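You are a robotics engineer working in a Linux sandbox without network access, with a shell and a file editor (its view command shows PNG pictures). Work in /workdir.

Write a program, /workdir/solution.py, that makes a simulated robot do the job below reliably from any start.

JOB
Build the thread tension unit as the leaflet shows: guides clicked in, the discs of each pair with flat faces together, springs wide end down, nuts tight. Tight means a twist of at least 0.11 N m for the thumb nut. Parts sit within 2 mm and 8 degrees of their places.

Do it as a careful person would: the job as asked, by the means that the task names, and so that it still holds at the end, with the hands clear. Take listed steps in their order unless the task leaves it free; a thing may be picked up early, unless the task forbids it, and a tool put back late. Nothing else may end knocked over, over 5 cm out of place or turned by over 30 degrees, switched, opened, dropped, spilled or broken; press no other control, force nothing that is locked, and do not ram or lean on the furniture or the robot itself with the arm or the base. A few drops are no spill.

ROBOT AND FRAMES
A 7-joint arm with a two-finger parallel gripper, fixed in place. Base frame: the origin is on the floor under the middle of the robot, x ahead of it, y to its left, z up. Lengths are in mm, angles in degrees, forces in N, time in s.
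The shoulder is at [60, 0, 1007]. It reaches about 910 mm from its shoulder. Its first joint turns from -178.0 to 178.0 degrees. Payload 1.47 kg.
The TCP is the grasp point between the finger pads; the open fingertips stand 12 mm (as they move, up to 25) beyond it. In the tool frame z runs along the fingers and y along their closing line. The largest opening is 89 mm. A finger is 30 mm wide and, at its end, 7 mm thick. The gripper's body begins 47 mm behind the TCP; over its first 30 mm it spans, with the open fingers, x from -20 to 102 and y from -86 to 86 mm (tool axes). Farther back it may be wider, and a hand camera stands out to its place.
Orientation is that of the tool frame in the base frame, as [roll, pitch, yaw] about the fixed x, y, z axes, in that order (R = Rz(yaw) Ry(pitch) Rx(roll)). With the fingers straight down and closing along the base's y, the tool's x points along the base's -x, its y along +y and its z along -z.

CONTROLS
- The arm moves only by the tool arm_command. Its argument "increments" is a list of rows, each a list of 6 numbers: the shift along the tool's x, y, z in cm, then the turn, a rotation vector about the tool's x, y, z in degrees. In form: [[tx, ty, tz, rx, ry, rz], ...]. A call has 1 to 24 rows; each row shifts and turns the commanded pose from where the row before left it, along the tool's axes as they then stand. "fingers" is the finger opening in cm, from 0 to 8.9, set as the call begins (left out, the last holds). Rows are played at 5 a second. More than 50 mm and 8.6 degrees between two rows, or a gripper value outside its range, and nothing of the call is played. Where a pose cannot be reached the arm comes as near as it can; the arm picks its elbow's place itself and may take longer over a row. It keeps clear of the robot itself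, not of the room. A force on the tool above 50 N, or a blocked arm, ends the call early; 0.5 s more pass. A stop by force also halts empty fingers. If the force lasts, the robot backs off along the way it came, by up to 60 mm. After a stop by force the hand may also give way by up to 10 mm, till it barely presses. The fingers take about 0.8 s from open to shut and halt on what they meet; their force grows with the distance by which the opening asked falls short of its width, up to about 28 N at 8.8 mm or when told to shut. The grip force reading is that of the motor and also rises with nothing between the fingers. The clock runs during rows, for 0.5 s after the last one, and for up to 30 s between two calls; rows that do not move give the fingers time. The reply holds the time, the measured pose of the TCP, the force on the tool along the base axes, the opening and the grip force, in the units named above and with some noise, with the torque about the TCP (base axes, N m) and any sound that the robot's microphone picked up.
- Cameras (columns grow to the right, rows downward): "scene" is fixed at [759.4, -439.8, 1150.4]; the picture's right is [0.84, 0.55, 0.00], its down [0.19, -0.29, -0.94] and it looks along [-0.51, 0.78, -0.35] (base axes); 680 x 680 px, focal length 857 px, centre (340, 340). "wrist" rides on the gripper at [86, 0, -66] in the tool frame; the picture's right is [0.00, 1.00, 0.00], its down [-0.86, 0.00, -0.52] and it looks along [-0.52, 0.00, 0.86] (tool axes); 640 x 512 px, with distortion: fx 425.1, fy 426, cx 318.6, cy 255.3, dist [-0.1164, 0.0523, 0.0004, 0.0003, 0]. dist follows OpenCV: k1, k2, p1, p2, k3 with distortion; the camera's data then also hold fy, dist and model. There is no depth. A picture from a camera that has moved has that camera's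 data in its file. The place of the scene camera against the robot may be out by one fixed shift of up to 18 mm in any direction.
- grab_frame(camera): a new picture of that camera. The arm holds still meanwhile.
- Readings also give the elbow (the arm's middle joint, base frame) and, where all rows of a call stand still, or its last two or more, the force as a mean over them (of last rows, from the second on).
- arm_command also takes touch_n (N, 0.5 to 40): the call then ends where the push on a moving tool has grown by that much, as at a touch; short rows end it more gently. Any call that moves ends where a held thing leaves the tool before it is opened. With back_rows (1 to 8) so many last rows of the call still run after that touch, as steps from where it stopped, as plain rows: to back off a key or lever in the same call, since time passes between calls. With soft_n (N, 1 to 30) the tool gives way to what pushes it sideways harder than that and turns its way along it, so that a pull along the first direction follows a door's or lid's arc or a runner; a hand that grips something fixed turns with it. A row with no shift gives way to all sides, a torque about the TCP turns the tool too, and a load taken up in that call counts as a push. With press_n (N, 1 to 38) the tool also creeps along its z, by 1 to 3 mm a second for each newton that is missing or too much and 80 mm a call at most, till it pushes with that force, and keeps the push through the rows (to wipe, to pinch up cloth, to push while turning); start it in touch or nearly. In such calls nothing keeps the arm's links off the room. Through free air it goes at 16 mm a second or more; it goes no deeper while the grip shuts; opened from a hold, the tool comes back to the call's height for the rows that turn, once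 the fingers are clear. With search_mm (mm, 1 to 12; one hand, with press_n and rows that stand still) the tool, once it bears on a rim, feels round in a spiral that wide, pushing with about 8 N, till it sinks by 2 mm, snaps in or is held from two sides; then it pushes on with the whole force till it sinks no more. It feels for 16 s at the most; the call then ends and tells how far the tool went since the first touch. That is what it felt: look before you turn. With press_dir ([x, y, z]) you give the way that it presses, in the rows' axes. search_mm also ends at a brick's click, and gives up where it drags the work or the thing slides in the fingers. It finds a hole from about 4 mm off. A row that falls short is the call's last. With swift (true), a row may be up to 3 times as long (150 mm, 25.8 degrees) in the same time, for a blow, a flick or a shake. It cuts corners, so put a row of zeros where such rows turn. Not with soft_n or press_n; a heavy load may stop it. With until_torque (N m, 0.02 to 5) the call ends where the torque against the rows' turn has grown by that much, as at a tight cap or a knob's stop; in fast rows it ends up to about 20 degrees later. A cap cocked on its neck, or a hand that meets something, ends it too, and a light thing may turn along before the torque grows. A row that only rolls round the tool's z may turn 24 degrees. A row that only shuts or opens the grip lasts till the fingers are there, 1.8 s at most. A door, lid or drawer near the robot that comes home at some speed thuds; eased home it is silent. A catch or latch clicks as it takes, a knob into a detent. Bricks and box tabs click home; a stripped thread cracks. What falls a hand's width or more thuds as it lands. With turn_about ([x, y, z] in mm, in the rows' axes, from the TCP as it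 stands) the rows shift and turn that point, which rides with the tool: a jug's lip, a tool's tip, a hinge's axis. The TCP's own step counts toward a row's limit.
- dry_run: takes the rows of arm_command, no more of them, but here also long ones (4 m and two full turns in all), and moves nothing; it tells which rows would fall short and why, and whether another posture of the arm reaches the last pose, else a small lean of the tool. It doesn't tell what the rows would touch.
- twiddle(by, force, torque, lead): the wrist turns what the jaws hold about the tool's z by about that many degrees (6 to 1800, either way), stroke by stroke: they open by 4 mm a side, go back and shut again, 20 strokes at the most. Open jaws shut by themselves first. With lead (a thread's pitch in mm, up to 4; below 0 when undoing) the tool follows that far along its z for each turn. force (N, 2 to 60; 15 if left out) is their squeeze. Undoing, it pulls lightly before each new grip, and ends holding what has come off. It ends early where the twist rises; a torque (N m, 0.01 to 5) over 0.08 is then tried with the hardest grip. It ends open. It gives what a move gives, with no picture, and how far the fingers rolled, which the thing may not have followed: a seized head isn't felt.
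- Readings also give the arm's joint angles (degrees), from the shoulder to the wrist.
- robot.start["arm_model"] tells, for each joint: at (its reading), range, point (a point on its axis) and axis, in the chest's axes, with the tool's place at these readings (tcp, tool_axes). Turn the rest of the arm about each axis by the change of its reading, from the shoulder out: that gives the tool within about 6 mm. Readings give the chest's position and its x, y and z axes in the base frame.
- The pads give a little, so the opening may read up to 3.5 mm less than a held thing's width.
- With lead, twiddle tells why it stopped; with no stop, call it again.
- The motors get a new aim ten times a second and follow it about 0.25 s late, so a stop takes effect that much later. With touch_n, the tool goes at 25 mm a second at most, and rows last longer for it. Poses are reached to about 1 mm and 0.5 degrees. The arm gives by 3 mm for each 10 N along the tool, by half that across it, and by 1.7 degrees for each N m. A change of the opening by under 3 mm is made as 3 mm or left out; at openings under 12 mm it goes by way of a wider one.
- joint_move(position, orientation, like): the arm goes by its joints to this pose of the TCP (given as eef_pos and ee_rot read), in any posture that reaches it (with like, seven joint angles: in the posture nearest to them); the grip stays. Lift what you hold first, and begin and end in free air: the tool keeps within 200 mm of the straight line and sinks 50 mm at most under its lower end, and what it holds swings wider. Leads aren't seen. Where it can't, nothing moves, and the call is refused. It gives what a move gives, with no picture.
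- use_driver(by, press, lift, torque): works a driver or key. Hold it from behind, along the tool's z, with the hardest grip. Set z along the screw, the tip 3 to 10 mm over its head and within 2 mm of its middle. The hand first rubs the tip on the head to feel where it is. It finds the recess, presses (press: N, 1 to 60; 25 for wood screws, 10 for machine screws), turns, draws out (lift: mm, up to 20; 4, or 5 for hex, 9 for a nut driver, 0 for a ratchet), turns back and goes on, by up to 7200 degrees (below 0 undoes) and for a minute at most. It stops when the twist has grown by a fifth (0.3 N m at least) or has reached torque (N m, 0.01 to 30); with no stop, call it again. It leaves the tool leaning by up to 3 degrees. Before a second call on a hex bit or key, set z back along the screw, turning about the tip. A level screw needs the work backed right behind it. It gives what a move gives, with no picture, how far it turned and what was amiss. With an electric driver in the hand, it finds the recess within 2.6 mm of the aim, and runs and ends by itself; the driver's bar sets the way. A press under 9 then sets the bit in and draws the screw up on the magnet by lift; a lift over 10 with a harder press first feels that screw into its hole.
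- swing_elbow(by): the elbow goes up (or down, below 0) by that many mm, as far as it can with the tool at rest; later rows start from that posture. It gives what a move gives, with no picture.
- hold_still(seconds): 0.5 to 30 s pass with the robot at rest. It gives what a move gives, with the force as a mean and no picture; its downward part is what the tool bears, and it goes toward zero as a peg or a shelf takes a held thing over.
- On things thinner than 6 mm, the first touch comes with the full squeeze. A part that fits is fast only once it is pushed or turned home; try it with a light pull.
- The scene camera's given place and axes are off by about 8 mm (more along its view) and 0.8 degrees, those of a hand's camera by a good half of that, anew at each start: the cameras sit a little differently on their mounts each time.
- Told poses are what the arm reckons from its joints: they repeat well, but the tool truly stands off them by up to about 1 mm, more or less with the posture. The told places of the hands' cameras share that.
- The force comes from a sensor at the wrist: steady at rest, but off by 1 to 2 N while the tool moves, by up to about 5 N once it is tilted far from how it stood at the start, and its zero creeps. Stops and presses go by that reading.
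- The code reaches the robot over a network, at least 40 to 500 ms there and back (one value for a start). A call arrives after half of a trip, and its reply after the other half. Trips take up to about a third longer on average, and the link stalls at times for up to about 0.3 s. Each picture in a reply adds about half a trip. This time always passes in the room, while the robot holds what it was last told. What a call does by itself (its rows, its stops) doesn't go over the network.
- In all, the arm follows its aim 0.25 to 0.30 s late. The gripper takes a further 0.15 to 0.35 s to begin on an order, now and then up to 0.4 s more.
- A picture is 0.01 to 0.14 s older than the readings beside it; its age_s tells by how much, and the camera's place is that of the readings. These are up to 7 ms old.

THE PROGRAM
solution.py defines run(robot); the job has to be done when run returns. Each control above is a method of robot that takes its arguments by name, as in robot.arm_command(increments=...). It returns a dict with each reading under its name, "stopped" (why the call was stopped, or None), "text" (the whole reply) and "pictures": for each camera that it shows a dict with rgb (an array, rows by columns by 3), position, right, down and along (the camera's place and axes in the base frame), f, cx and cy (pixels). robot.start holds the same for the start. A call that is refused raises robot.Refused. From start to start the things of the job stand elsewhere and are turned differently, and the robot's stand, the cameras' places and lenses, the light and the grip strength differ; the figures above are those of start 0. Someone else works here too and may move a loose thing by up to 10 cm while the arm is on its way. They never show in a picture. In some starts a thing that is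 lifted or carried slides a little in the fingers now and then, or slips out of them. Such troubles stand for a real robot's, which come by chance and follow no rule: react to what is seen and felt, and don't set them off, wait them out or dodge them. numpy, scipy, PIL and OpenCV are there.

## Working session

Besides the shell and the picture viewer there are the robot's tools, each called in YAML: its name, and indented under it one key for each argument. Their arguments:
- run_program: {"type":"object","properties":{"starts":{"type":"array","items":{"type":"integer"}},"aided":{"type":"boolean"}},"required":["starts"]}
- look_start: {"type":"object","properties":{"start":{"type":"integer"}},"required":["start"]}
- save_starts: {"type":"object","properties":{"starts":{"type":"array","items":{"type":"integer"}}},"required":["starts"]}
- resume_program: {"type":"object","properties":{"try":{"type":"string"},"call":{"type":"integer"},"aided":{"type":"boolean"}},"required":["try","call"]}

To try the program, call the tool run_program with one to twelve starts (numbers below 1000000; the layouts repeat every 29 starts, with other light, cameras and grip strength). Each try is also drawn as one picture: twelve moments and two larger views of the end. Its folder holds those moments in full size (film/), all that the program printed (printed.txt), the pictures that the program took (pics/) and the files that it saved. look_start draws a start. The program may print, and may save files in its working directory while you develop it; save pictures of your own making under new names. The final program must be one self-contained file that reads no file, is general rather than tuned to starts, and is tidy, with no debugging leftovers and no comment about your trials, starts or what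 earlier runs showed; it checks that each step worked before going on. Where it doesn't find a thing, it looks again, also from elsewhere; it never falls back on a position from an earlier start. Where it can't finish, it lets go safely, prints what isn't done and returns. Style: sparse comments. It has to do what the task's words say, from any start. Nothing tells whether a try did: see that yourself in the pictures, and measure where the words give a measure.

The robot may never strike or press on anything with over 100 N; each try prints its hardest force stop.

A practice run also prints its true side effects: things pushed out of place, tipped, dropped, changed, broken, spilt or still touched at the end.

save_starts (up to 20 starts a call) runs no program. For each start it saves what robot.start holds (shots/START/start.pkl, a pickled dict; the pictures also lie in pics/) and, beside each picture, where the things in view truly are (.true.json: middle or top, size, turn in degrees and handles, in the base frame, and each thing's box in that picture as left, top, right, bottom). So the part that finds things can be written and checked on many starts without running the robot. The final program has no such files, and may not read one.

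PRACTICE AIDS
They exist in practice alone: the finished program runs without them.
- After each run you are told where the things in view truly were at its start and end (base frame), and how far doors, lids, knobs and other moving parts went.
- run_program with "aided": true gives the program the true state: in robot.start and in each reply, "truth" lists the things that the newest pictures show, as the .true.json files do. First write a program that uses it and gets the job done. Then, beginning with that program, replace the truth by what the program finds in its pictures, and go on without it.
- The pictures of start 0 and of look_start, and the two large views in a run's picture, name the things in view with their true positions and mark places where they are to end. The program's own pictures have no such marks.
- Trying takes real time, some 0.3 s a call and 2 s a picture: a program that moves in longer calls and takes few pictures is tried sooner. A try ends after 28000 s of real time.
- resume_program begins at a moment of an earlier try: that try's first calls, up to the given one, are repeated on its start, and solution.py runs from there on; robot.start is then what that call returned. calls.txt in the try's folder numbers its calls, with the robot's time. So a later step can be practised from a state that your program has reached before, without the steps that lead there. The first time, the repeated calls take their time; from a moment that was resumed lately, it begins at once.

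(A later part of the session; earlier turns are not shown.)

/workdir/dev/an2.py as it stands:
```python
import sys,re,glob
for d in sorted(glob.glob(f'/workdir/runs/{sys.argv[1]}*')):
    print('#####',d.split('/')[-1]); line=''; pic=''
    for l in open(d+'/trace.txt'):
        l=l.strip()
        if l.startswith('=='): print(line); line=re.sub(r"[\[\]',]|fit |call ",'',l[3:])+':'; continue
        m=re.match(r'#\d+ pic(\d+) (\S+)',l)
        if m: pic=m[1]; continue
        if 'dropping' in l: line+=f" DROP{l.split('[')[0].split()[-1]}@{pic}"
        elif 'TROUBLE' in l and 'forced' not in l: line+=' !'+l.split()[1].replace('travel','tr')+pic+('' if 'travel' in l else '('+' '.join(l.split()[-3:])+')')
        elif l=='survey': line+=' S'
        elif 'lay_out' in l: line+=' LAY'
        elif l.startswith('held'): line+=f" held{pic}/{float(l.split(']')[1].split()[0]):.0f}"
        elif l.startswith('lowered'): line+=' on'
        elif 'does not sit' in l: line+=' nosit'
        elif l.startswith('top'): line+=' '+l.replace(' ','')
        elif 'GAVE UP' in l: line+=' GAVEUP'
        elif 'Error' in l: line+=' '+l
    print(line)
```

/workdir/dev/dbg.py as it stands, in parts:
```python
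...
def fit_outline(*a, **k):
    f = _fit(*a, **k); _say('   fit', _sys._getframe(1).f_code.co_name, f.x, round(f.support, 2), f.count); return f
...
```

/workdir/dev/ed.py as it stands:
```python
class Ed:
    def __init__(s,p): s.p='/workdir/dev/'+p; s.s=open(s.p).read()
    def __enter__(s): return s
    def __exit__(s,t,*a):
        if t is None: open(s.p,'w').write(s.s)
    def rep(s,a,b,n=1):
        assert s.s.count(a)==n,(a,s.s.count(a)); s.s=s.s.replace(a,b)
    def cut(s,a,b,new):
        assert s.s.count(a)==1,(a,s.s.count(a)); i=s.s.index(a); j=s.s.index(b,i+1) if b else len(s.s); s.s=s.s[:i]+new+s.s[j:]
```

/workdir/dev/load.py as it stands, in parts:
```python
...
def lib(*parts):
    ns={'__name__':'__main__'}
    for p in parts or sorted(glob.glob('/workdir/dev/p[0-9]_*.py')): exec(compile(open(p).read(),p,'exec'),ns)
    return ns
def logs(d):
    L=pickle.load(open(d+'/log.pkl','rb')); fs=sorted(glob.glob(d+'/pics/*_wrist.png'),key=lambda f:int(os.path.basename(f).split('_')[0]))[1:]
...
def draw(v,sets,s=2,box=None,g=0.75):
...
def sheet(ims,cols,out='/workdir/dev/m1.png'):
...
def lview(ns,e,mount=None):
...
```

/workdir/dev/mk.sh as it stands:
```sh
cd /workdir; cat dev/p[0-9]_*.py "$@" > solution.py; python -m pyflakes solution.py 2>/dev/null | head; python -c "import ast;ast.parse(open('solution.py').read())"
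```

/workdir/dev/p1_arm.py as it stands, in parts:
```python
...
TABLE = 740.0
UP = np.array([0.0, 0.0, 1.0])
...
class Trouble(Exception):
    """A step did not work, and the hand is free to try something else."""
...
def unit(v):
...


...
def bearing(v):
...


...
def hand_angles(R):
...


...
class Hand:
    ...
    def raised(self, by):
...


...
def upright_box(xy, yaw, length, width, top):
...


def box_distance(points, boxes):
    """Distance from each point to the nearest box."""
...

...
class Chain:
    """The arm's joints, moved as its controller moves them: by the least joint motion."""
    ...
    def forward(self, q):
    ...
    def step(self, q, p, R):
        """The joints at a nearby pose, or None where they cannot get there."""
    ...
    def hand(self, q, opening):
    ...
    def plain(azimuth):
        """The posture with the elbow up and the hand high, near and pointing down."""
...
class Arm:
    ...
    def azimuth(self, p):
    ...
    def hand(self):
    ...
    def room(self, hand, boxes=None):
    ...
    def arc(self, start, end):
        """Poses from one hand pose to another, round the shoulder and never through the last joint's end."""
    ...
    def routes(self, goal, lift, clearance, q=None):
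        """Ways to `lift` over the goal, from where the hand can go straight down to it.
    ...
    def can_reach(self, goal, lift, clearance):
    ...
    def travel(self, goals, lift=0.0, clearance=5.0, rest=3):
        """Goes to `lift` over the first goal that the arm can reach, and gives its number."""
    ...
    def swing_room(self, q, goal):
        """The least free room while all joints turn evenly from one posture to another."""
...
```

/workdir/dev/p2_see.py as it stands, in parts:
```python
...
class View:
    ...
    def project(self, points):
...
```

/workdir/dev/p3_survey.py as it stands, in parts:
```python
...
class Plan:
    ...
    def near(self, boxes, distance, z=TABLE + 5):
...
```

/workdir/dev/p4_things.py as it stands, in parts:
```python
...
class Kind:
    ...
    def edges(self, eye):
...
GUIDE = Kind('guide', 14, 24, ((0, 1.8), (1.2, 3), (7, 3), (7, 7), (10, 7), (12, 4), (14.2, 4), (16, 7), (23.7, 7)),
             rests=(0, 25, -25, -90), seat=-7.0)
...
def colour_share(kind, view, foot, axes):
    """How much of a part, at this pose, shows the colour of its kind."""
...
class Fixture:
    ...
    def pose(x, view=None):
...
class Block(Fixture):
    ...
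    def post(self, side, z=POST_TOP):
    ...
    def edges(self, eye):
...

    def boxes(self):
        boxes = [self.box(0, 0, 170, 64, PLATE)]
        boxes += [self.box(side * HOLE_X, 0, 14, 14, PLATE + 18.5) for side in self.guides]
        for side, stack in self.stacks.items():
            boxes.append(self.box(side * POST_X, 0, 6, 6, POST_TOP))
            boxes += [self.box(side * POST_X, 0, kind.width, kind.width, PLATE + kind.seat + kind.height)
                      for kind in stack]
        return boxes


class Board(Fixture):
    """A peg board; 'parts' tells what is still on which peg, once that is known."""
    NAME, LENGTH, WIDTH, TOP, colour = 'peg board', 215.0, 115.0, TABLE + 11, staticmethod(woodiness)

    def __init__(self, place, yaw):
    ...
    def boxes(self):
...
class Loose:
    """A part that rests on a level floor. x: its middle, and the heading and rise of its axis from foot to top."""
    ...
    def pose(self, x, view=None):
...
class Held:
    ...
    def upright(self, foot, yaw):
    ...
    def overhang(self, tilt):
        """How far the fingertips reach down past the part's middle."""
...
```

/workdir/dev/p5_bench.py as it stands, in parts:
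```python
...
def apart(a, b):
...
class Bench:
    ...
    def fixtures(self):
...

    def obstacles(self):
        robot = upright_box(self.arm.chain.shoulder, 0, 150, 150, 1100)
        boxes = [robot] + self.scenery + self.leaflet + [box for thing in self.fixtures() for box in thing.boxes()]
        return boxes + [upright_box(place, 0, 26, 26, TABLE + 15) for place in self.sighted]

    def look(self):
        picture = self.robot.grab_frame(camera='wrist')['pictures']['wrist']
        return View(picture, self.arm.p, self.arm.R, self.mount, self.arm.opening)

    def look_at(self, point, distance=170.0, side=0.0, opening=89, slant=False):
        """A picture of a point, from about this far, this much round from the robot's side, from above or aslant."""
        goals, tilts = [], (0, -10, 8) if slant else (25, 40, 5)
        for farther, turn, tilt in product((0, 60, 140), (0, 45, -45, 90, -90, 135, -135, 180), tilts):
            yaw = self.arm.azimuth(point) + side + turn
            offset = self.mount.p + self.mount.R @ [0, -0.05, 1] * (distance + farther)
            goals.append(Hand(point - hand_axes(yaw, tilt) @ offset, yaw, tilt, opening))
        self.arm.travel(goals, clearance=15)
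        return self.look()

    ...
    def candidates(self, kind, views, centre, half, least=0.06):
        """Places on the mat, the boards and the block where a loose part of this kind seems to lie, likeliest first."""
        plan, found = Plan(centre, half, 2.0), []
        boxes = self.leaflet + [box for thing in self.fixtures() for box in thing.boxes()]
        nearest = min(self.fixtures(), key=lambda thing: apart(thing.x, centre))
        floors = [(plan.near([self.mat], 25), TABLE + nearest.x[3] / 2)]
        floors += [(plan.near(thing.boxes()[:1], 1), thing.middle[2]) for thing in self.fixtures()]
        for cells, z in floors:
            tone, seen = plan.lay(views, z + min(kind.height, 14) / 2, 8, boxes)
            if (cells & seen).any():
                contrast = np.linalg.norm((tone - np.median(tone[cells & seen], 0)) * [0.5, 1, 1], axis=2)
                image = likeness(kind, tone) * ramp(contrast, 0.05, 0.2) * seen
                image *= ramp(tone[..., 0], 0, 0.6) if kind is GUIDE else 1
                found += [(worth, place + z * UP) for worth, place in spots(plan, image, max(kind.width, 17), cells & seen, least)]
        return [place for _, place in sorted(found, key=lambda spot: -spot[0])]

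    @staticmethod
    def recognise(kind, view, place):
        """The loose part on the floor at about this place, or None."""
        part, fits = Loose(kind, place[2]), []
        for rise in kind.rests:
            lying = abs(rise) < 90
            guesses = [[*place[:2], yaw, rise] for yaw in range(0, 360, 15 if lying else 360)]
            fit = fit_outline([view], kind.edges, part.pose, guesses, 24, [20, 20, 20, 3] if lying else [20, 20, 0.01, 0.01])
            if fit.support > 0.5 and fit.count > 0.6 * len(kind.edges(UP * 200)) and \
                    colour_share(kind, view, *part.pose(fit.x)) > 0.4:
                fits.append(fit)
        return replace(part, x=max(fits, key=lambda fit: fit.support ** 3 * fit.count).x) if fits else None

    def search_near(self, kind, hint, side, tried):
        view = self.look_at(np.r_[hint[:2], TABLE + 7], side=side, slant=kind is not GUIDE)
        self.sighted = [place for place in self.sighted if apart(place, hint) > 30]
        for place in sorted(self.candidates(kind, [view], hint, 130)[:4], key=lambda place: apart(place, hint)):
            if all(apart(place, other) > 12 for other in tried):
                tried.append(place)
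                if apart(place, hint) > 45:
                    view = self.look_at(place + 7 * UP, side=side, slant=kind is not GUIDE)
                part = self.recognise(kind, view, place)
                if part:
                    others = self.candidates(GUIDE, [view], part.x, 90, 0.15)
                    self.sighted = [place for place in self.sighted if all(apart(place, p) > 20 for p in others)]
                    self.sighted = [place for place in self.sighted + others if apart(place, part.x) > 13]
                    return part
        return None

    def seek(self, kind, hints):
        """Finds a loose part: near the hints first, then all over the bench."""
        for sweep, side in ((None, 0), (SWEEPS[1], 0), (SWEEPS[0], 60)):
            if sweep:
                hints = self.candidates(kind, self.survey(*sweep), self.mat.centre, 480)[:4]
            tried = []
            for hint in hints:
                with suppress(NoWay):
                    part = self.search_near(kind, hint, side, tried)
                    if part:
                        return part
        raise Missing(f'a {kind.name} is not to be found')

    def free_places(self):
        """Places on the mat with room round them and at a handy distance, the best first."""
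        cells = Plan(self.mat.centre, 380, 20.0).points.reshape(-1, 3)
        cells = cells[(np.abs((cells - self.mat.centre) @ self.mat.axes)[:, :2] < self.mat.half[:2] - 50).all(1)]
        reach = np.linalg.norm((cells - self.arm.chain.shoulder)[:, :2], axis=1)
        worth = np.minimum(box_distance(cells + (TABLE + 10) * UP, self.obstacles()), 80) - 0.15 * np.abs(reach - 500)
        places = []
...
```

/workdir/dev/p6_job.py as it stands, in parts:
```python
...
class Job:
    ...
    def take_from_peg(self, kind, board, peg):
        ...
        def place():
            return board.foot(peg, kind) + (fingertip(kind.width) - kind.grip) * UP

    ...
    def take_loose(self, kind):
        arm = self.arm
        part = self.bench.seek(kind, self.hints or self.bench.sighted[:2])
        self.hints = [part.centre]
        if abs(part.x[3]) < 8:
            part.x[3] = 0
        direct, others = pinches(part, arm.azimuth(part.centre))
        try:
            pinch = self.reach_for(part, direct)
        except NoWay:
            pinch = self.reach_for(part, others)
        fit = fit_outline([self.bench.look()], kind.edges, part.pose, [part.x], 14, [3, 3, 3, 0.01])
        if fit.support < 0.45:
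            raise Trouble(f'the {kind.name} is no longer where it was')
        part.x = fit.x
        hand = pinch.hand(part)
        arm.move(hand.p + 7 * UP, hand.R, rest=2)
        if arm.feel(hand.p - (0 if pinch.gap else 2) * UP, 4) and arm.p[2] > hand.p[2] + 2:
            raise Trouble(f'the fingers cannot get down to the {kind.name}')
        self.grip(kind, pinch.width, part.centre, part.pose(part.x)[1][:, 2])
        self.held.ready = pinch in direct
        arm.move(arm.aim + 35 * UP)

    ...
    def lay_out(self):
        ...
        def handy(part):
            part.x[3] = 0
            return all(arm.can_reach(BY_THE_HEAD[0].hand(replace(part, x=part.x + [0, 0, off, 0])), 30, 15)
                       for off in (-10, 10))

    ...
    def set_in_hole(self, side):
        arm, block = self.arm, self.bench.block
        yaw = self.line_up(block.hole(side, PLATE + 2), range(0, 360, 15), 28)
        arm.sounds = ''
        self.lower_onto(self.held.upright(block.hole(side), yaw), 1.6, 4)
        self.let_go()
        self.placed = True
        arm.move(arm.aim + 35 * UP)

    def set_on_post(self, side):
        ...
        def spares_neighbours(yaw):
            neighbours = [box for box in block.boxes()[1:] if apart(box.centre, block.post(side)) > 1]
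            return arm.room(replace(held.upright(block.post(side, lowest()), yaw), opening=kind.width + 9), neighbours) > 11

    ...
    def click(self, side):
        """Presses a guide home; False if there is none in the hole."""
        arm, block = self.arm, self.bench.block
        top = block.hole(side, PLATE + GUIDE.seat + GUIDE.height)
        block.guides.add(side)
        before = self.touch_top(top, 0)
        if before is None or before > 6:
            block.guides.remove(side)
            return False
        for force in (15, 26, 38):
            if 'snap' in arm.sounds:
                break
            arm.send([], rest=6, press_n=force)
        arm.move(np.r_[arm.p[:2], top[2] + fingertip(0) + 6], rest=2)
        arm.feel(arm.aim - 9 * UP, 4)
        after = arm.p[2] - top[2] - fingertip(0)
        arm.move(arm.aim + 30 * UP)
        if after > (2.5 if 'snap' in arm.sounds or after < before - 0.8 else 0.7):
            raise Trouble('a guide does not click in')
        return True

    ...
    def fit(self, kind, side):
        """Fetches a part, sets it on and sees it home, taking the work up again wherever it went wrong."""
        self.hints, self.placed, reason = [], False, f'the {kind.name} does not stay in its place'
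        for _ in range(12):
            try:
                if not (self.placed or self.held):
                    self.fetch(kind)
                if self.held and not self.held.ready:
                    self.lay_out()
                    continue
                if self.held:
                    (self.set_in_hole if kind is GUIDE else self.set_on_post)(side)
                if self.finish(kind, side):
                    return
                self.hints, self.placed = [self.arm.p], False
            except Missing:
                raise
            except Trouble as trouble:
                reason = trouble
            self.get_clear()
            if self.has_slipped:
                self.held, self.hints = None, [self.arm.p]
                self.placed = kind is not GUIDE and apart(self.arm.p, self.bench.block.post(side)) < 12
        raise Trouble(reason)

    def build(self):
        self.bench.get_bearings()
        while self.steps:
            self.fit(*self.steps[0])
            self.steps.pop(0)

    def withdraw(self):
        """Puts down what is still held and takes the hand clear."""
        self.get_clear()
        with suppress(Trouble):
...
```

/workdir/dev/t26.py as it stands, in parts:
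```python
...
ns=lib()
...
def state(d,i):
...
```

```bash
cd /workdir && cat > /tmp/e.py <<'E'
import sys; sys.path.insert(0,'dev')
from ed import Ed
with Ed('p5_bench.py') as e:
    e.cut("    def obstacles(self):", "    def look(self):", '''    def boxes(self):
        return self.leaflet + [box for thing in self.fixtures() for box in thing.boxes()]

    def obstacles(self):
        robot = upright_box(self.arm.chain.shoulder, 0, 150, 150, 1100)
        guides = [upright_box(place, 0, 26, 26, TABLE + 15) for place in self.sighted]
        return [robot] + self.scenery + self.boxes() + guides

    def hidden(self, point, hand):
        """Whether something stands between a part at this point and the camera on the hand."""
        ray = point + unit(hand.p + hand.R @ self.mount.p - point) * np.arange(16, 90, 4)[:, None]
        return box_distance(ray, self.boxes()).min() < 7

''')
    e.rep("        self.arm.travel(goals, clearance=15)\n        return self.look()", "        self.arm.travel(sorted(goals, key=lambda goal: self.hidden(point, goal)), clearance=15)\n        return self.look()")
    e.rep("        boxes = self.leaflet + [box for thing in self.fixtures() for box in thing.boxes()]\n        nearest", "        nearest")
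    e.rep("z + min(kind.height, 14) / 2, 8, boxes)", "z + min(kind.height, 14) / 2, 8, self.boxes())")
    e.cut("    @staticmethod\n    def recognise", "    def seek(self", '''    @staticmethod
    def recognise(kind, views, place):
        """The loose part on the floor at about this place, or None."""
        part, fits = Loose(kind, place[2]), []
        for rise in kind.rests:
            lying = abs(rise) < 90
            guesses = [[*place[:2], yaw, rise] for yaw in range(0, 360, 15 if lying else 360)]
            spread = [20, 20, 20, 3] if lying else [20, 20, 0.01, 0.01]
            fit = fit_outline(views, kind.edges, part.pose, guesses, 24, spread)
            shown = fit.count / len(views) / len(kind.edges(UP * 200))
            if fit.support > 0.5 and shown > 0.6 and colour_share(kind, views[0], *part.pose(fit.x)) > 0.4:
                fits.append(fit)
        return replace(part, x=max(fits, key=lambda fit: fit.support ** 3 * fit.count).x) if fits else None

    def note_guides(self, view, part):
        """Keeps track of the guides that lie round the one that is to be taken."""
        others = self.candidates(GUIDE, [view], part.x, 90, 0.15)
        self.sighted = [place for place in self.sighted if all(apart(place, other) > 20 for other in others)]
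        self.sighted = [place for place in self.sighted + others if apart(place, part.x) > 13]

    def search_near(self, kind, hint, side, tried):
        slant = kind is not GUIDE
        view = self.look_at(np.r_[hint[:2], TABLE + 7], side=side, slant=slant)
        self.sighted = [place for place in self.sighted if apart(place, hint) > 30]
        for place in sorted(self.candidates(kind, [view], hint, 130)[:4], key=lambda place: apart(place, hint)):
            if any(apart(place, other) < 12 for other in tried):
                continue
            tried.append(place)
            if apart(place, hint) > 45 or self.hidden(place + 7 * UP, view):
                view = self.look_at(place + 7 * UP, side=side, slant=slant)
            part = self.recognise(kind, [view], place)
            if part and kind is GUIDE:
                self.note_guides(view, part)
            elif part:
                second = self.look_at(part.centre, side=hand_angles(view.R)[0] - self.arm.azimuth(place) + 90, slant=True)
                part = self.recognise(kind, [view, second], np.r_[part.x[:2], place[2]])
            if part:
                return part
        return None

''')
with Ed('p6_job.py') as e:
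    e.cut("        fit = fit_outline([self.bench.look()], kind.edges, part.pose", "        hand = pinch.hand(part)\n", '''        if not self.bench.hidden(part.centre, arm.hand):
            fit = fit_outline([self.bench.look()], kind.edges, part.pose, [part.x], 14, [3, 3, 3, 0.01])
            if fit.support < 0.45:
                raise Trouble(f'the {kind.name} is no longer where it was')
            part.x = fit.x
''')
    e.rep("        arm.sounds = ''\n","")
    e.rep("        block.guides.add(side)\n        before", "        pressed_before = side in block.guides\n        block.guides.add(side)\n        before")
    e.rep("""        if after > (2.5 if 'snap' in arm.sounds or after < before - 0.8 else 0.7):
            raise Trouble('a guide does not click in')
""","""        if after > (2.5 if 'snap' in arm.sounds or after < before - 0.8 or pressed_before else 0.7):
            raise Trouble('a guide does not click in')
        if len(block.guides) == 2:
            self.bench.sighted = []
""")
    e.rep("        self.hints, self.placed, reason = [], False, f'the {kind.name} does not stay in its place'\n",
"""        self.hints, self.placed, self.arm.sounds = [], kind is GUIDE and side in self.bench.block.guides, ''
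        reason = f'the {kind.name} does not stay in its place'
""")
    e.rep("            self.steps.pop(0)\n","""            self.steps.pop(0)
            if 'pop' in self.arm.sounds:
                for side in sorted(self.bench.block.guides):
                    self.fit(GUIDE, side)
""")
E
python /tmp/e.py; sh dev/mk.sh dev/dbg.py; cat > dev/t42.py <<'E'
import sys; sys.path.insert(0,'dev')
from t26 import *
from dataclasses import replace
j,L=state('runs/024_start53',28); b=j.bench; a=b.arm; block=b.block; P=ns['PLATE']
for kind in ns['STACK']:
    held=ns['Held'](kind,np.array([0,0,ns['fingertip'](kind.width)-kind.grip-kind.height/2]),np.array([0,0,-1.]))
    low=P+max(kind.seat+2,kind.tips+held.overhang(0)-kind.height/2)
    nb=[x for x in block.boxes()[1:] if ns['apart'](x.centre,block.post(1))>1]
    print(kind.name,[round(a.room(replace(held.upright(block.post(1,low),block.yaw+t),opening=kind.width+9),nb)) for t in range(0,181,15)])
    for s in (1,-1): block.stacks[s].append(kind)
E
python dev/t42.py
```

```text
felt washer [21, 16, 12, 9, 8, 8, 9, 8, 8, 9, 12, 16, 21]
lower disc [24, 18, 11, 6, 4, 5, 5, 5, 4, 6, 11, 18, 24]
upper disc [24, 18, 11, 6, 4, 5, 7, 5, 4, 6, 11, 18, 24]
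brass collar [21, 16, 12, 10, 9, 10, 13, 10, 9, 10, 12, 16, 21]
cone spring [22, 16, 11, 9, 9, 10, 12, 10, 9, 9, 11, 16, 22]
stop washer [23, 18, 15, 13, 13, 14, 16, 14, 13, 13, 15, 18, 23]
thumb nut [28, 23, 20, 18, 18, 18, 19, 18, 18, 18, 20, 23, 28]
```

```bash
cd /workdir && sed -i 's/neighbours) > 11/neighbours) > 10/' dev/p6_job.py && sh dev/mk.sh dev/dbg.py dev/x_slip.py && python dev/lint.py | head -20
```

```text
unused globals ['_time']
unused methods/attrs []
unknown attrs ['LENGTH', 'NAME', 'TOP', 'WIDTH']
long lines [132, 639, 1266, 1303, 1353, 1429, 1514, 1682, 1683, 1685, 1688, 1690, 1695, 1696, 1697, 1698, 1700, 1721, 1738, 1740]
```

run_program:
  starts: [19,20]
  aided: true

```text
start 19: the program ran to its end; ended at 4632 s after 4923 calls; force stops 6, the hardest at 57 N; side effects: tu spring1 is still touched; picture: runs/027_start19/film.png
truly, at the start (base frame, mm): tension block middle [282.0, 346.0, 780.0], turned -97.0 degrees; felt washer middle [129.0, 571.0, 763.0], turned 139.0 degrees; tension disc middle [131.0, 490.0, 760.0], turned 139.0 degrees; tension disc middle [48.0, 561.0, 763.0], turned 139.0 degrees; brass collar middle [170.0, 535.0, 763.0], turned 139.0 degrees; cone spring middle [173.0, 454.0, 768.0], turned 139.0 degrees; stop washer middle [87.0, 607.0, 763.0], turned 139.0 degrees; felt washer middle [401.0, 130.0, 763.0], turned 127.0 degrees; tension disc middle [416.0, 210.0, 760.0], turned 127.0 degrees; tension disc middle [482.0, 122.0, 763.0], turned 127.0 degrees; brass collar middle [368.0, 174.0, 763.0], turned 127.0 degrees; cone spring middle [434.0, 86.0, 768.0], turned 127.0 degrees; stop washer middle [467.0, 42.0, 763.0], turned 127.0 degrees; thumb nut middle [89.0, 525.0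, 768.0], turned 139.0 degrees; thread guide middle [394.0, 417.0, 747.0], turned 13.0 degrees; thumb nut middle [449.0, 166.0, 768.0], turned 127.0 degrees
truly, at the end (base frame, mm): 
Stopped: there is no free place for the cone spring.
Not done: cone spring, stop washer, stop washer, thumb nut, thumb nut

start 20: the program ran to its end; ended at 2989 s after 1709 calls; force stops 0; side effects: none; picture: runs/027_start20/film.png
truly, at the start (base frame, mm): tension block middle [423.0, 338.0, 780.0], turned 17.0 degrees; felt washer middle [208.0, 480.0, 763.0], turned 155.0 degrees; tension disc middle [233.0, 403.0, 760.0], turned 155.0 degrees; tension disc middle [133.0, 449.0, 763.0], turned 155.0 degrees; brass collar middle [258.0, 457.0, 763.0], turned 155.0 degrees; cone spring middle [283.0, 380.0, 768.0], turned 155.0 degrees; stop washer middle [158.0, 503.0, 763.0], turned 155.0 degrees; felt washer middle [560.0, 161.0, 763.0], turned 134.0 degrees; tension disc middle [564.0, 242.0, 760.0], turned 134.0 degrees; tension disc middle [641.0, 163.0, 763.0], turned 134.0 degrees; brass collar middle [521.0, 200.0, 763.0], turned 134.0 degrees; cone spring middle [598.0, 121.0, 768.0], turned 134.0 degrees; stop washer middle [637.0, 82.0, 763.0], turned 134.0 degrees; thumb nut middle [183.0, 426.0, 768.0], turned 155.0 degrees; thread guide middle [252.0, 670.0, 747.0], turned 140.0 degrees; thumb nut middle [602.0, 203.0, 768.0], turned 134.0 degrees
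truly, at the end (base frame, mm): tension block middle [423.0, 338.0, 780.0], turned 17.0 degrees; tension disc middle [386.0, 203.0, 742.0], turned -52.0 degrees; tension disc middle [451.0, 349.0, 783.0], turned 138.0 degrees; brass collar middle [451.0, 349.0, 785.0], turned 89.0 degrees; cone spring middle [492.0, 474.0, 747.0], turned -104.0 degrees; stop washer middle [452.0, 349.0, 789.0], turned 1.0 degrees; tension disc middle [393.0, 206.0, 746.0], turned -105.0 degrees; tension disc middle [392.0, 331.0, 783.0], turned -99.0 degrees; brass collar middle [393.0, 331.0, 785.0], turned 83.0 degrees; cone spring middle [598.0, 122.0, 768.0], turned 138.0 degrees; stop washer middle [637.0, 82.0, 763.0], turned 134.0 degrees; thumb nut middle [452.0, 349.0, 815.0], turned 99.0 degrees; thread guide middle [357.0, 320.0, 781.0], turned -20.0 degrees; thumb nut middle [392.0, 331.0, 821.0], turned 137.0 degrees; thread guide middle [618.0, 101.0, 759.0], turned 2.0 degrees; tension unit leaflet middle [601.0, 481.0, 885.0], turned -42.0 degrees
```

```bash
cd /workdir && sh dev/mk.sh dev/dbg.py; python dev/an2.py 027 | cut -c1-300; grep -n "limit at" runs/027_start19/trace.txt | cut -c1-130
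```

```text
##### 027_start19
 S
guide 1 43: !tr13 held14/90 LAY held16/-40 DROP0.5@16 !tr18 held19/90 LAY held21/-40 on top2.0
guide -1 147: !tr23 held24/-90 LAY !tr25 held26/-90 LAY !tr27 held28/-90 LAY !tr29 held30/-90 LAY !tr31 held32/-90 LAY !tr33 held34/-90 LAY !tr35 held36/-90 LAY !tr37 held38/-90 LAY !tr39 held40/-90 LAY !tr41 held42/-90 LAY !tr43 held44/-90 LAY !tr45 held46/-90 LAY !fit46(in its place) GAVEUP
felt washer 1 388: held47/0 DROP0.24@47 held49/0 on
felt washer -1 429: held52/0 DROP0.35@52 held55/0 on
lower disc 1 473: held58/0 DROP0.48@58 !take_loose61(the lower disc) !grip64(the lower disc) !grip67(the lower disc) !grip70(the lower disc) !grip73(the lower disc) !grip76(the lower disc) held79/0 on nosit top-1.1
lower disc -1 626: held82/0 DROP0.39@82 !grip85(the lower disc) !grip88(the lower disc) !grip91(the lower disc) !grip94(the lower disc) !grip97(the lower disc) !grip100(the lower disc) !grip103(the lower disc) !grip106(the lower disc) !grip109(the lower disc) !grip112(the lower disc) !grip115(the lo
upper disc 1 839: !check_place117(it had been) held118/0 DROP0.37@118 held121/0 on
upper disc -1 898: held124/0 DROP1.0@124
brass collar 1 915: held126/0 DROP0.63@126 held130/-35 on
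brass collar -1 961: held133/0 DROP0.63@133 held136/0 on
cone spring 1 1002: held139/-0 DROP0.0@139 nosit S !tr152 !free152(on its way) !tr154 !send154(out of reach) !tr156 !grip157(the cone spring) !tr159 !take_loose160(where it was) held163/-35 on nosit topNone S S !take_loose198(where it was) S S !take_loose228(where it was) !tr231 !take_loose232(where
cone spring -1 1623: held317/0 DROP0.58@317 !tr324 !tr324 !tr326 !tr326 S !grip340(the cone spring) !tr342 !tr342 !tr344 !tr344 !tr346 !take_loose347(where it was) !tr349 !tr349 !tr351 !tr351 !tr353 !tr353 !tr355 held356/-135 LAY !free356(on its way) !tr363 held364/-57 LAY !tr364 !tr364 !tr364 !tr36
##### 027_start20
 S
guide 1 43: held14/-40 DROP0.29@14 !tr15 !tr15 !tr16 !tr16 !tr17 !tr17 !tr18 !tr18 !tr19 !tr19 !tr20 !tr20 !tr21 !tr21 !tr22 !tr22 !tr23 !tr23 !tr24 !tr24 !tr25 !tr25 !fit25(for the arm) GAVEUP
guide -1 117: held27/-40 DROP0.86@27 !tr28 !tr28 !tr29 held30/-90 LAY held32/-40 on top1.3
felt washer 1 202: held34/0 DROP0.77@34 held37/0 on
felt washer -1 243: held40/0 DROP0.19@40 held43/0 on
lower disc 1 293: held46/0 DROP0.86@46 !grip48(the lower disc) !grip51(the lower disc) !tr54 held55/-125 LAY !tr57 held58/-125 LAY !tr60 held61/-125 LAY !tr63 held64/-125 LAY !tr66 held67/-125 LAY !tr69 held70/-125 LAY !tr72 held73/-125 LAY !tr75 held76/-125 LAY !tr78 held79/-125 LAY !fit79(the lowe
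lower disc -1 567: held80/-0 DROP0.71@80 !tr83 held84/-125 LAY S !tr92 !tr102 S !tr102 !tr108 !seek114(to be found) GAVEUP
upper disc 1 708: held115/-0 DROP0.57@115 held118/0 on
upper disc -1 754: held121/0 DROP0.85@121 held124/0 on
brass collar 1 800: held127/-0 DROP0.5@127 held130/-0 on
brass collar -1 843: held133/0 DROP0.25@133 held136/-0 on nosit topNone S S !seek151(to be found) GAVEUP
cone spring 1 935: held152/0 DROP0.21@152 S !tr165 !take_loose166(where it was) !tr168 !tr168 !tr170 !tr170 !tr172 !take_loose173(where it was) !tr175 !take_loose176(where it was) !tr178 !tr178 !tr180 !tr180 !tr182 !tr182 !tr184 !tr184 !tr186 !tr186 !tr188 !take_loose189(where it was) !fit189(where 
cone spring -1 1128: !take_from_peg190(the cone spring) !take_from_peg192(the cone spring) !take_from_peg194(the cone spring) !take_from_peg196(the cone spring) !take_from_peg198(the cone spring) !take_from_peg200(the cone spring) !take_from_peg202(the cone spring) !take_from_peg204(the cone spring)
stop washer 1 1280: held213/-0 DROP0.86@213 held217/0 on nosit topNone S S !tr233 !seek233(to be found) GAVEUP
stop washer -1 1383: !take_from_peg234(the stop washer) !take_from_peg236(the stop washer) !take_from_peg238(the stop washer) !take_from_peg240(the stop washer) !take_from_peg242(the stop washer) !take_from_peg244(the stop washer) !take_from_peg246(the stop washer) !take_from_peg248(the stop washer)
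thumb nut 1 1534: held257/-0 DROP0.33@257 held260/-0 on
thumb nut -1 1585: held263/0 DROP0.61@263 held266/0 on nosit top5.4 !see_home268(down its post) nosit top5.5 !see_home269(down its post) nosit top5.5 !see_home270(down its post) nosit top5.2 !see_home271(down its post) nosit top5.4 !see_home272(down its post) nosit top5.6 !see_home273(down its post)
325:  #519 arm {} [189.1, 410.5, 769.3] F [-0.98, -1.13, 3.03] w 0.0 stopped in row 3: the force on the tool passed its limit at 5
338:  #537 arm {} [192.0, 411.0, 769.3] F [-0.97, -1.21, 4.05] w 0.0 stopped in row 1: the force on the tool passed its limit at 5
387:  #609 arm {} [211.9, 426.9, 769.4] F [-0.64, -1.06, 1.88] w 2.0 stopped in row 1: the force on the tool passed its limit at 5
441:  #692 arm {} [374.0, 273.7, 769.5] F [-1.11, -1.13, 3.52] w 0.0 stopped in row 1: the force on the tool passed its limit at 5
502:  #782 arm {} [376.3, 285.1, 768.9] F [-0.93, -0.56, 2.21] w 0.0 stopped in row 1: the force on the tool passed its limit at 5
539:  #836 arm {} [373.5, 301.2, 769.2] F [-0.88, -1.16, 4.8] w 0.0 stopped in row 1: the force on the tool passed its limit at 50
```

```bash
cd /workdir && python dev/tr.py 027_start19 23 28 | cut -c1-150 | grep -v "fit recog" | head -34; cat > dev/t43.py <<'E'
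import sys; sys.path.insert(0,'dev')
from t26 import *
j,L=state('runs/027_start19',27); b=j.bench; a=b.arm; print(b.sighted)
E
python dev/t43.py
```

```text
#151 pic23 look_at<search_near [513.5 265.6 810.7] [30. 25.] w 88.8 t 262 q [-27. 49. -38.]
 TROUBLE travel there is no clear way for the arm
#156 pic24 take_loose<fetch [547.6 277.3 795.5] [-88. -0.] w 25.6 t 271 q [-59. 50. 87.]
 fit take_loose [547.63 274.32 92. -0.] 0.83 144
 #158 arm {'touch_n': 4} [547.6, 276.5, 766.3] F [0.0, -0.4, -0.3] w 25.6
 held guide [2.32 0. 19.37] -90.1 14.0
 NOTE lay_out
 #166 arm {'touch_n': 3} [398.2, 342.4, 766.8] F [-0.1, -0.5, -0.4] w 14.0
 #172 arm {} [368.6, 316.6, 811.4] F [-0.1, -0.39, 0.09] w 88.4
#173 pic25 look_at<search_near [368.6 316.6 811.4] [46. 25.] w 88.4 t 302 q [-40. 60. -48.] | true [275, 278, 781] tilt 0 tool [-97.2, -39.9, -11.8]
 TROUBLE travel there is no clear way for the arm
#177 pic26 take_loose<fetch [399.5 343.4 796.2] [135. -0.] w 26.4 t 309 q [-38. 22. -106.]
 fit take_loose [397.66 345.22 315.18 -0.] 0.88 144
 #179 arm {'touch_n': 4} [399.1, 344.1, 766.6] F [-0.2, -0.4, -0.1] w 26.4
 held guide [1.89 -0. 19.55] -90.0 13.6
 NOTE lay_out
 #186 arm {'touch_n': 3} [398.6, 342.7, 767.2] F [-0.2, -0.3, -0.3] w 13.6
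 #192 arm {} [368.3, 316.6, 812.1] F [-0.2, -0.44, 0.13] w 88.8
#193 pic27 look_at<search_near [368.3 316.6 812.1] [46. 25.] w 88.8 t 331 q [-41. 58. -46.] | true [275, 278, 781] tilt 0 tool [-97.3, -39.7, -10.5]
 TROUBLE travel there is no clear way for the arm
#197 pic28 take_loose<fetch [398.4 342.4 795.9] [136. 0.] w 26.0 t 338 q [-38. 22. -106.]
 fit take_loose [396.47 344.22 315.5 -0.] 0.88 144
 #199 arm {'touch_n': 4} [397.7, 342.3, 766.1] F [-0.2, -0.4, -0.2] w 26.0
 held guide [2.16 0. 19.15] -89.8 13.6
 NOTE lay_out
 #206 arm {'touch_n': 3} [398.3, 343.1, 767.0] F [-0.1, -0.2, -0.2] w 13.6
 #212 arm {} [368.1, 316.7, 812.4] F [-0.14, -0.37, 0.16] w 88.8
[array([470.68, -29.59, 740.  ])]
```

```bash
cd /workdir && python dev/tr.py 027_start19 27 27 | grep "fit recog" | head -2; cat > dev/t43.py <<'E'
import sys; sys.path.insert(0,'dev')
from t26 import *
from dataclasses import replace
j,L=state('runs/027_start19',27); b=j.bench; a=b.arm; print(b.sighted, a.q, b.block.x)
for x in ([396.5,344.2,315.5,0],[398.3,343,315.5,0],[400,340,315.5,0]):
  part=ns['Loose'](ns['GUIDE'],740,np.array(x))
  for p in ns['BY_THE_HEAD']:
    h=p.hand(part); print(x,h.p,h.yaw,round(a.room(h),1),round(a.room(h.raised(30)),1),a.can_reach(h,30,5),a.can_reach(h,30,15),len(list(a.routes(h,30,5))),[a.can_reach(p.hand(replace(part,x=part.x+[0,0,o,0])),30,15) for o in (-10,10)])
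print([p[:2] for p in b.free_places()[:4]])
E
python dev/t43.py
```

```text
 fit recognise [397.19 344.17 315.65 -0.09] 0.81 143
 fit recognise [396.85 344.72 317.51 21.03] 0.66 145
[array([470.68, -29.59, 740.  ])] [ 96.7   7.7 -40.8 149.4  58.2   0.6 -46.5] [284.57 346.06 262.82   0.11]
[396.5, 344.2, 315.5, 0] [411.24 329.72 768.54] 495.5 31.8 43.2 True True 0 [True, True]
[396.5, 344.2, 315.5, 0] [411.24 329.72 768.54] 495.5 31.7 46.0 True True 0 [True, True]
[398.3, 343, 315.5, 0] [413.04 328.52 768.54] 495.5 31.8 42.6 True True 0 [True, True]
[398.3, 343, 315.5, 0] [413.04 328.52 768.54] 495.5 31.7 45.5 True True 0 [True, True]
[400, 340, 315.5, 0] [414.74 325.52 768.54] 495.5 31.8 43.3 True True 0 [True, True]
[400, 340, 315.5, 0] [414.74 325.52 768.54] 495.5 31.7 46.1 True True 0 [True, True]
[array([396.68, 344.4 ]), array([516.68, 264.4 ]), array([556.68, 204.4 ]), array([556.68, 244.4 ])]
```

```bash
cd /workdir && cat > dev/t44.py <<'E'
import sys; sys.path.insert(0,'dev')
from t26 import *
from dataclasses import replace
from itertools import islice
j,L=state('runs/027_start19',27); b=j.bench; a=b.arm; print(a.chain.limits.T)
here,own=a.hand,a.azimuth(a.aim); plain=a.chain.plain(own); near=a.chain.hand(plain,None); print(here,near)
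stops=[replace(here,p=near.p),near]+[here.raised(z-here.p[2]) for z in (1000,950,900,860)]
for s in stops:
    print(s.p,round(a.room(replace(s,opening=None))),[(q.round(),round(a.swing_room(q,plain))) for legs,q in islice(a.routes(replace(s,opening=None),0,20),2)])
print(a.swing_room(a.q,plain))
q=a.q
for p,R in a.arc(here,here.raised(200)):
    q=a.chain.step(q,p,R); print(p,q)
    if q is None: break
E
python dev/t44.py
```

```text
[[-175. -116. -175.   -3. -175.  -95. -175.]
 [ 175.  118.  175.  181.  175.  178.  175.]]
Hand(p=array([368.3, 316.6, 812.1]), yaw=45.72583657237065, tilt=24.800000000000008, opening=88.8) Hand(p=array([ 315.47,  262.44, 1056.28]), yaw=45.77904810022117, tilt=0.004767825257664087, opening=None)
[ 315.47  262.44 1056.28] 160 []
[ 315.47  262.44 1056.28] 201 []
[ 368.3  316.6 1000. ] 159 []
[368.3 316.6 950. ] 127 []
[368.3 316.6 900. ] 82 []
[368.3 316.6 860. ] 55 []
17.14899256471691
[368.3 316.6 852.1] None
```

```bash
cd /workdir && python dev/tr.py 027_start19 355 370 | cut -c1-170 | grep -v "fit recog" | uniq -c | head -40; python dev/tr.py 027_start19 139 163 | cut -c1-150 | grep -v "look_at<surv\|survey<" | head -60
```

```text
      1 #1793 pic355 look_at<search_near [340.3 314.4 823.2] [140. -0.] w 88.8 t 2880 q [3. -0. -91.]
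      1  TROUBLE travel there is no clear way for the arm
      1 #1797 pic356 take_loose<fetch [345.5 316.7 798.] [150. 45.] w 32.0 t 2885 q [4. 40. -146.]
      1  fit take_loose [338.78 323.75 0.06 -90.] 0.5 28
      1  #1799 arm {'touch_n': 4} [352.0, 316.6, 768.0] F [-2.1, 0.2, 1.4] w 32.4 TOUCH
      1  held cone spring [-4.17 -0. 25.53] -135.0 19.6
      1  NOTE lay_out
      1  #1805 arm {} [390.1, 361.6, 777.6] F [-1.6, -0.3, 0.5] w 0.0 stopped in row 2: the held thing left the tool; the commanded pose is now the measured one {'NOTE width was'
      1  TROUBLE free the hand met something on its way
      1  #1806 arm {} [390.1, 361.6, 777.6] F [-1.51, -0.35, 0.53] w 0.0
      1 #1812 pic357 look_at<search_near [383.2 356.2 822.6] [48. -0.] w 88.8 t 2909 q [-17. 7. -5.]
      1 #1815 pic358 look_at<search_near [382.6 304.8 822.6] [43. -0.] w 88.8 t 2912 q [-19. 5. -3.]
      1 #1818 pic359 look_at<search_near [381.8 302.9 823.] [134. -0.] w 88.8 t 2917 q [-9. 2. -92.]
      1 #1821 pic360 look_at<search_near [361.6 300.7 823.1] [45. 0.] w 88.8 t 2922 q [-12. 2. -2.]
      1 #1824 pic361 look_at<search_near [380.1 292.8 823.8] [134. 0.] w 88.8 t 2927 q [-12. 2. -93.]
      1 #1827 pic362 look_at<search_near [411. 301.6 824.] [41. 0.] w 88.8 t 2932 q [-22. 7. -5.]
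      1 #1830 pic363 look_at<search_near [423.5 301.3 823.3] [131. 0.] w 88.8 t 2938 q [-9. 3. -93.]
      1  TROUBLE travel there is no clear way for the arm
      1 #1834 pic364 take_loose<fetch [420.3 308.5 798.] [-5. 45.] w 31.6 t 2945 q [26. 86. -28.]
      1  fit take_loose [418.77 308.44 174.61 -12.29] 0.57 68
      1  #1836 arm {'touch_n': 4} [419.6, 308.3, 768.3] F [-1.6, -0.7, 1.8] w 31.6 TOUCH
      1  held cone spring [-15.22 0. 14.24] -57.4 18.4
      1  NOTE lay_out
      2  REFUSED joint_move it found no way there; nothing moved
      1  TROUBLE travel there is no clear way for the arm
      4  REFUSED joint_move it found no way there; nothing moved
      1  TROUBLE travel there is no clear way for the arm
      4  REFUSED joint_move it found no way there; nothing moved
      1  TROUBLE travel there is no clear way for the arm
      2  REFUSED joint_move it found no way there; nothing moved
      1  TROUBLE travel there is no clear way for the arm
      2  REFUSED joint_move it found no way there; nothing moved
      1  TROUBLE travel there is no clear way for the arm
      4  REFUSED joint_move it found no way there; nothing moved
      1  TROUBLE travel there is no clear way for the arm
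      4  REFUSED joint_move it found no way there; nothing moved
      1  TROUBLE travel there is no clear way for the arm
      2  REFUSED joint_move it found no way there; nothing moved
      1  TROUBLE travel there is no clear way for the arm
      2  REFUSED joint_move it found no way there; nothing moved
#1006 pic139 take_from_peg<fetch [192. 472.3 813.1] [87. -0.] w 30.8 t 1607 q [14. -6. -8.]
 fit refit [139.99 543.18 326.57 -0.89] 0.76 196
 #1008 arm {'touch_n': 5} [192.4, 472.6, 777.4] F [-0.8, -0.3, 0.0] w 30.8
 held cone spring [0.22 0. 9.89] -0.0 19.2
 NOTE dropping cone spring 0.0 [192.32 472.69 817.6]
 TROUBLE _slip forced slip
 #1015 arm {} [192.1, 472.4, 817.8] F [-0.74, -0.35, -0.06] w 0.0
#1020 pic140 look_at<fetch [188.9 464.8 835.3] [74. -0.] w 88.8 t 1629 q [14. -5. 4.]
 fit sits [0.13 0.62 -0.15] 0.0 70
 NOTE does not sit 0.0
#1023 pic141 look_at<search_near [189. 464.2 822.6] [74. -0.] w 88.8 t 1632 q [14. -5. 4.]
#1026 pic142 look_at<search_near [207.3 354.9 822.8] [67. 0.] w 88.8 t 1635 q [13. 1. -0.]
 fit recognise [214.99 349.43 -0. 90.] 0.51 69
 fit recognise [212.14 351.58 210.52 -6.94] 0.49 68
 fit recognise [213.56 350.44 -0. -90.] 0.55 66
#1029 pic143 look_at<search_near [221.3 345.7 822.7] [156. 0.] w 88.8 t 1640 q [11. 1. -92.]
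 fit recognise [205.93 343.21 -0. 90.] 0.41 140
 fit recognise [206.51 345.12 318.62 -15.86] 0.33 135
 fit recognise [200.76 347.69 -0. -90.] 0.47 131
#1032 pic144 look_at<search_near [283.8 391.6 857.4] [60. -0.] w 88.8 t 1646 q [11. -1. 1.]
 fit recognise [280.44 394.51 0. 90.] 0.38 69
 fit recognise [287.46 386.42 108.89 -14.66] 0.55 66
 fit recognise [291.33 384.65 -0. -90.] 0.5 66
#1035 pic145 look_at<search_near [76.8 360.4 822.2] [87. -0.] w 88.8 t 1650 q [20. 4. -3.]
 fit recognise [77.79 374.81 -0. 90.] 0.17 70
 fit recognise [81.57 373.44 286.26 -22.91] 0.36 67
 fit recognise [80.82 376.47 -0. -90.] 0.28 65
#1038 pic146 look_at<search_near [98.5 336.3 822.3] [83. -0.] w 88.8 t 1652 q [18. 6. -4.]
 fit recognise [101.04 351.37 -0. 90.] 0.17 71
 fit recognise [101.94 353.49 296.21 -6.] 0.34 68
 fit recognise [101.88 355.86 0. -90.] 0.28 65
 survey
#1053 pic151 look_at<search_near [88.8 402. 822.1] [86. 0.] w 88.8 t 1674 q [13. -1. 1.]
 fit recognise [85.65 414.07 0. 90.] 0.5 70
 fit recognise [90.68 410.06 315.08 -17.32] 0.61 69
 fit recognise [88.28 411.75 0. -90.] 0.68 66
#1056 pic152 look_at<search_near [96.7 409.8 822.5] [176. 0.] w 88.8 t 1680 q [17. -1. -90.]
 fit recognise [87.43 418.78 0. 90.] 0.47 141
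 fit recognise [91.42 409.86 319.16 -14.39] 0.51 137
 fit recognise [88.76 412.28 0. -90.] 0.58 132
 TROUBLE travel there is no clear way for the arm
 #1059 arm {} [87.0, 404.2, 971.4] F [-0.5, -0.9, 0.3] w 32.4 stopped in row 17: the arm was blocked (arm near the robot's body); the commanded pose i
 TROUBLE free the hand met something on its way
 #1060 arm {} [85.9, 404.3, 971.1] F [-1.0, -0.38, 1.16] w 32.4
#1064 pic153 look_at<search_near [85.3 404. 822.2] [86. -0.] w 88.8 t 1695 q [45. -4. 3.]
 fit recognise [83.91 413.94 0. 90.] 0.45 69
 fit recognise [90.64 409.94 315.35 -14.81] 0.57 69
 fit recognise [89.84 409.96 -0. -90.] 0.7 66
#1067 pic154 look_at<search_near [99. 407.8 822.8] [177. -0.] w 88.8 t 1700 q [48. -5. -88.]
 fit recognise [85.58 414.36 -0. 90.] 0.43 140
 fit recognise [90.69 410.15 315.01 -14.05] 0.5 137
 fit recognise [89.23 410.82 -0. -90.] 0.59 131
 TROUBLE travel there is no clear way for the arm
 #1071 arm {} [84.3, 402.6, 970.1] F [-0.8, -0.2, 1.3] w 32.0 {'out of reach, approached as far as the arm can': "row 1 (row 1: the arm would meet the
 TROUBLE send a pose was out of reach
 #1072 arm {} [84.3, 402.6, 970.1] F [-0.8, -0.33, 1.22] w 32.0
#1076 pic155 look_at<search_near [86.9 402.5 822.4] [86. 0.] w 88.8 t 1717 q [43. -3. 2.]
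 fit recognise [85.4 413.88 0. 90.] 0.54 70
 fit recognise [90.33 409.94 314.62 -17.67] 0.61 69
 fit recognise [88.64 412.39 -0. -90.] 0.7 66Traceback (most recent call last):
  File "/workdir/dev/tr.py", line 13, in <module>
    if a<=cur<=b: print(l[:330])
                  ~~~~~^^^^^^^^^
BrokenPipeError: [Errno 32] Broken pipe
```

```bash
cd /workdir && sed -n 156,167p runs/024_start47/calls.txt | tr '\n' ';'; python - <<'E'
import pickle,sys; sys.path.insert(0,'dev')
from load import *
import subprocess
for d,i in (('024_start47',23),('024_start47',24),('024_start52',21),('024_start52',22),('023_start34',19),('027_start19',364)):
    L=logs('runs/'+d); print(d,i,L[i]['q'],L[i]['p'])
s=pickle.load(open('runs/024_start47/log.pkl','rb'))
E
ls shots | tr '\n' ' '; grep -h "joint_move \[" runs/02[34]*/trace.txt | wc -l; grep -h "REFUSED" runs/02[34]*/trace.txt | wc -l
```

```text
156 223.3 s arm_command;157 225.1 s arm_command;158 227.0 s arm_command;159 227.9 s arm_command;160 229.3 s arm_command;161 231.0 s arm_command;162 231.2 s dry_run;163 232.8 s arm_command;164 233.1 s dry_run;165 235.6 s arm_command;166 235.7 s grab_frame;167 237.3 s arm_command;024_start47 23 [ 90.2  11.4 -75.2 141.6  18.3  37.1 -17. ] [450.3  97.  815. ]
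024_start47 24 [140.7  17.7 -99.5 138.4  24.   47.3 -33. ] [360.7 271.7 861.6]
024_start52 21 [-100.7   75.8   69.6  104.9  -27.8   35.2  -72.9] [ 581.8 -308.   798.4]
024_start52 22 [-162.8  -33.4  121.3  116.6   63.3   83.6   31.9] [ 499.5 -140.9  839.4]
023_start34 19 [ 94.   53.  -70.4 111.8  58.8  61.8 124.2] [492.5 292.1 796.2]
027_start19 364 [ 43.7  36.6  26.2 127.4  86.  -56.1 -28. ] [420.3 308.5 798. ]
0 1 10 11 12 13 14 15 16 17 18 19 2 20 21 22 23 24 25 26 27 28 29 3 30 31 32 33 34 35 36 37 38 39 4 5 6 7 8 9 44
9
```

```bash
cd /workdir && cat dev/p1_arm.py > solution.py && cat >> solution.py <<'E'

import pickle
def run(robot):
    np.set_printoptions(precision=1,suppress=True)
    ch=Chain(pickle.load(open('/workdir/shots/18/start.pkl','rb')))
    r=robot.start; q=np.array(r['joint angles']); print('q',q,r['eef_pos'],r['ee_rot'])
    plain=ch.plain(bearing(np.array(r['eef_pos'])-ch.shoulder))
    path=np.array([ch.forward(x)[0] for x in np.linspace(q,plain,7)]); print(path)
    def jm(x,like=True):
        p,R=ch.forward(x)[:2]; k=dict(like=x.tolist()) if like else {}
        try:
            r=robot.joint_move(position=p.tolist(),orientation=Rotation.from_matrix(R).as_euler('xyz',degrees=True).tolist(),**k); print('ok',x,np.array(r['joint angles']),r['clock']); return True
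        except robot.Refused as e: print('refused',x,like,e); return False
    for f in (1,0.66,0.33,0.15):
        if jm(q+(plain-q)*f): break
    for f in (0.33,0.66,1): jm(q+(plain-q)*f)
E
```

```text
(no output)
```

resume_program:
  try: "runs/024_start47"
  call: 163

```text
start 47: the program ran to its end; ended at 239 s after 6 calls; force stops 0; side effects: tu felt1 is still touched; picture: runs/028_start47/film.png
truly, at the start (base frame, mm): tension block middle [375.0, 300.0, 780.0], turned -123.0 degrees; felt washer middle [229.0, 467.0, 763.0], turned 133.0 degrees; tension disc middle [223.0, 386.0, 760.0], turned 133.0 degrees; tension disc middle [148.0, 467.0, 763.0], turned 133.0 degrees; brass collar middle [267.0, 427.0, 763.0], turned 133.0 degrees; cone spring middle [260.0, 346.0, 768.0], turned 133.0 degrees; stop washer middle [191.0, 508.0, 763.0], turned 133.0 degrees; felt washer middle [451.0, 97.0, 763.0], turned 137.0 degrees; tension disc middle [451.0, 179.0, 760.0], turned 137.0 degrees; tension disc middle [532.0, 104.0, 763.0], turned 137.0 degrees; brass collar middle [410.0, 135.0, 763.0], turned 137.0 degrees; cone spring middle [491.0, 60.0, 768.0], turned 137.0 degrees; stop washer middle [532.0, 23.0, 763.0], turned 137.0 degrees; thumb nut middle [185.0, 426.0, 768.0], turned 133.0 degrees; thread guide middle [330.0, 487.0, 747.0], turned -102.0 degrees; thumb nut middle [491.0, 142.0, 768.0], turned 137.0 degrees
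truly, at the end (base frame, mm): tension block middle [375.0, 300.0, 780.0], turned -123.0 degrees; felt washer middle [229.0, 467.0, 763.0], turned 133.0 degrees; tension disc middle [223.0, 386.0, 760.0], turned 133.0 degrees; tension disc middle [148.0, 467.0, 763.0], turned 133.0 degrees; brass collar middle [267.0, 427.0, 763.0], turned 133.0 degrees; cone spring middle [260.0, 346.0, 768.0], turned 133.0 degrees; stop washer middle [191.0, 508.0, 763.0], turned 133.0 degrees; felt washer middle [415.0, 88.0, 1041.0], turned 134.0 degrees; tension disc middle [451.0, 179.0, 760.0], turned 137.0 degrees; tension disc middle [532.0, 104.0, 763.0], turned 137.0 degrees; brass collar middle [410.0, 135.0, 763.0], turned 137.0 degrees; cone spring middle [491.0, 60.0, 768.0], turned 137.0 degrees; stop washer middle [532.0, 23.0, 763.0], turned 137.0 degrees; thumb nut middle [185.0, 426.0, 768.0], turned 133.0 degrees; thread guide middle [414.0, 356.0, 781.0], turned 90.0 degrees; thumb nut middle [491.0, 142.0, 768.0], turned 137.0 degrees
q [ 124.6   19.7 -113.3  136.2   22.3   54.2  -20.9] [450.3, 96.6, 899.6] [179.9, 0.2, 17.4]
[[ 450.    96.5  899.7]
 [ 429.5   99.6  864. ]
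 [ 416.3  110.7  860.9]
 [ 414.3  119.9  888. ]
 [ 418.9  118.6  937.2]
 [ 421.2  105.8  997.3]
 [ 415.1   87.8 1056.1]]
refused [ 13.9 -22.    0.  124.    0.   78.    0. ] True it found no way there; nothing moved
refused [ 51.5  -7.8 -38.5 128.1   7.6  69.9  -7.1] True it found no way there; nothing moved
ok [ 88.1   5.9 -75.9 132.2  14.9  62.1 -14. ] [ 91.    6.4 -78.8 132.3  15.4  62.1 -14.2] 234.7
ok [ 88.1   5.9 -75.9 132.2  14.9  62.1 -14. ] [ 88.1   5.2 -75.6 132.4  14.   61.7 -13. ] 235.6
ok [ 51.5  -7.8 -38.5 128.1   7.6  69.9  -7.1] [ 49.5  -7.5 -36.7 128.    8.1  70.1  -7.7] 237.2
ok [ 13.9 -22.    0.  124.    0.   78.    0. ] [ 13.5 -22.1   0.3 124.2   0.2  77.9  -0.2] 238.8
```

```bash
cd /workdir && cat > dev/t40.py <<'E'
import sys; sys.path.insert(0,'dev')
from load import *
ns=lib(); ims=[]
for d,i,c in (('027_start19',151,(89,412,748)),('027_start19',152,(89,412,748)),('027_start19',362,(419,308,748)),('027_start19',363,(419,308,748)),('027_start20',164,(492,474,748)),('027_start20',165,(492,474,748)),('027_start20',15,(618,101,759)),('027_start19',139,(192,472,768))):
    L=logs('runs/'+d); v=lview(ns,L[i]); u=v.project(np.array(c,float)); ims.append(draw(v,[],3,(u[0]-50,u[1]-45,100,90)))
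sheet(ims,4)
E
python dev/t40.py
```

```text
(no output)
```

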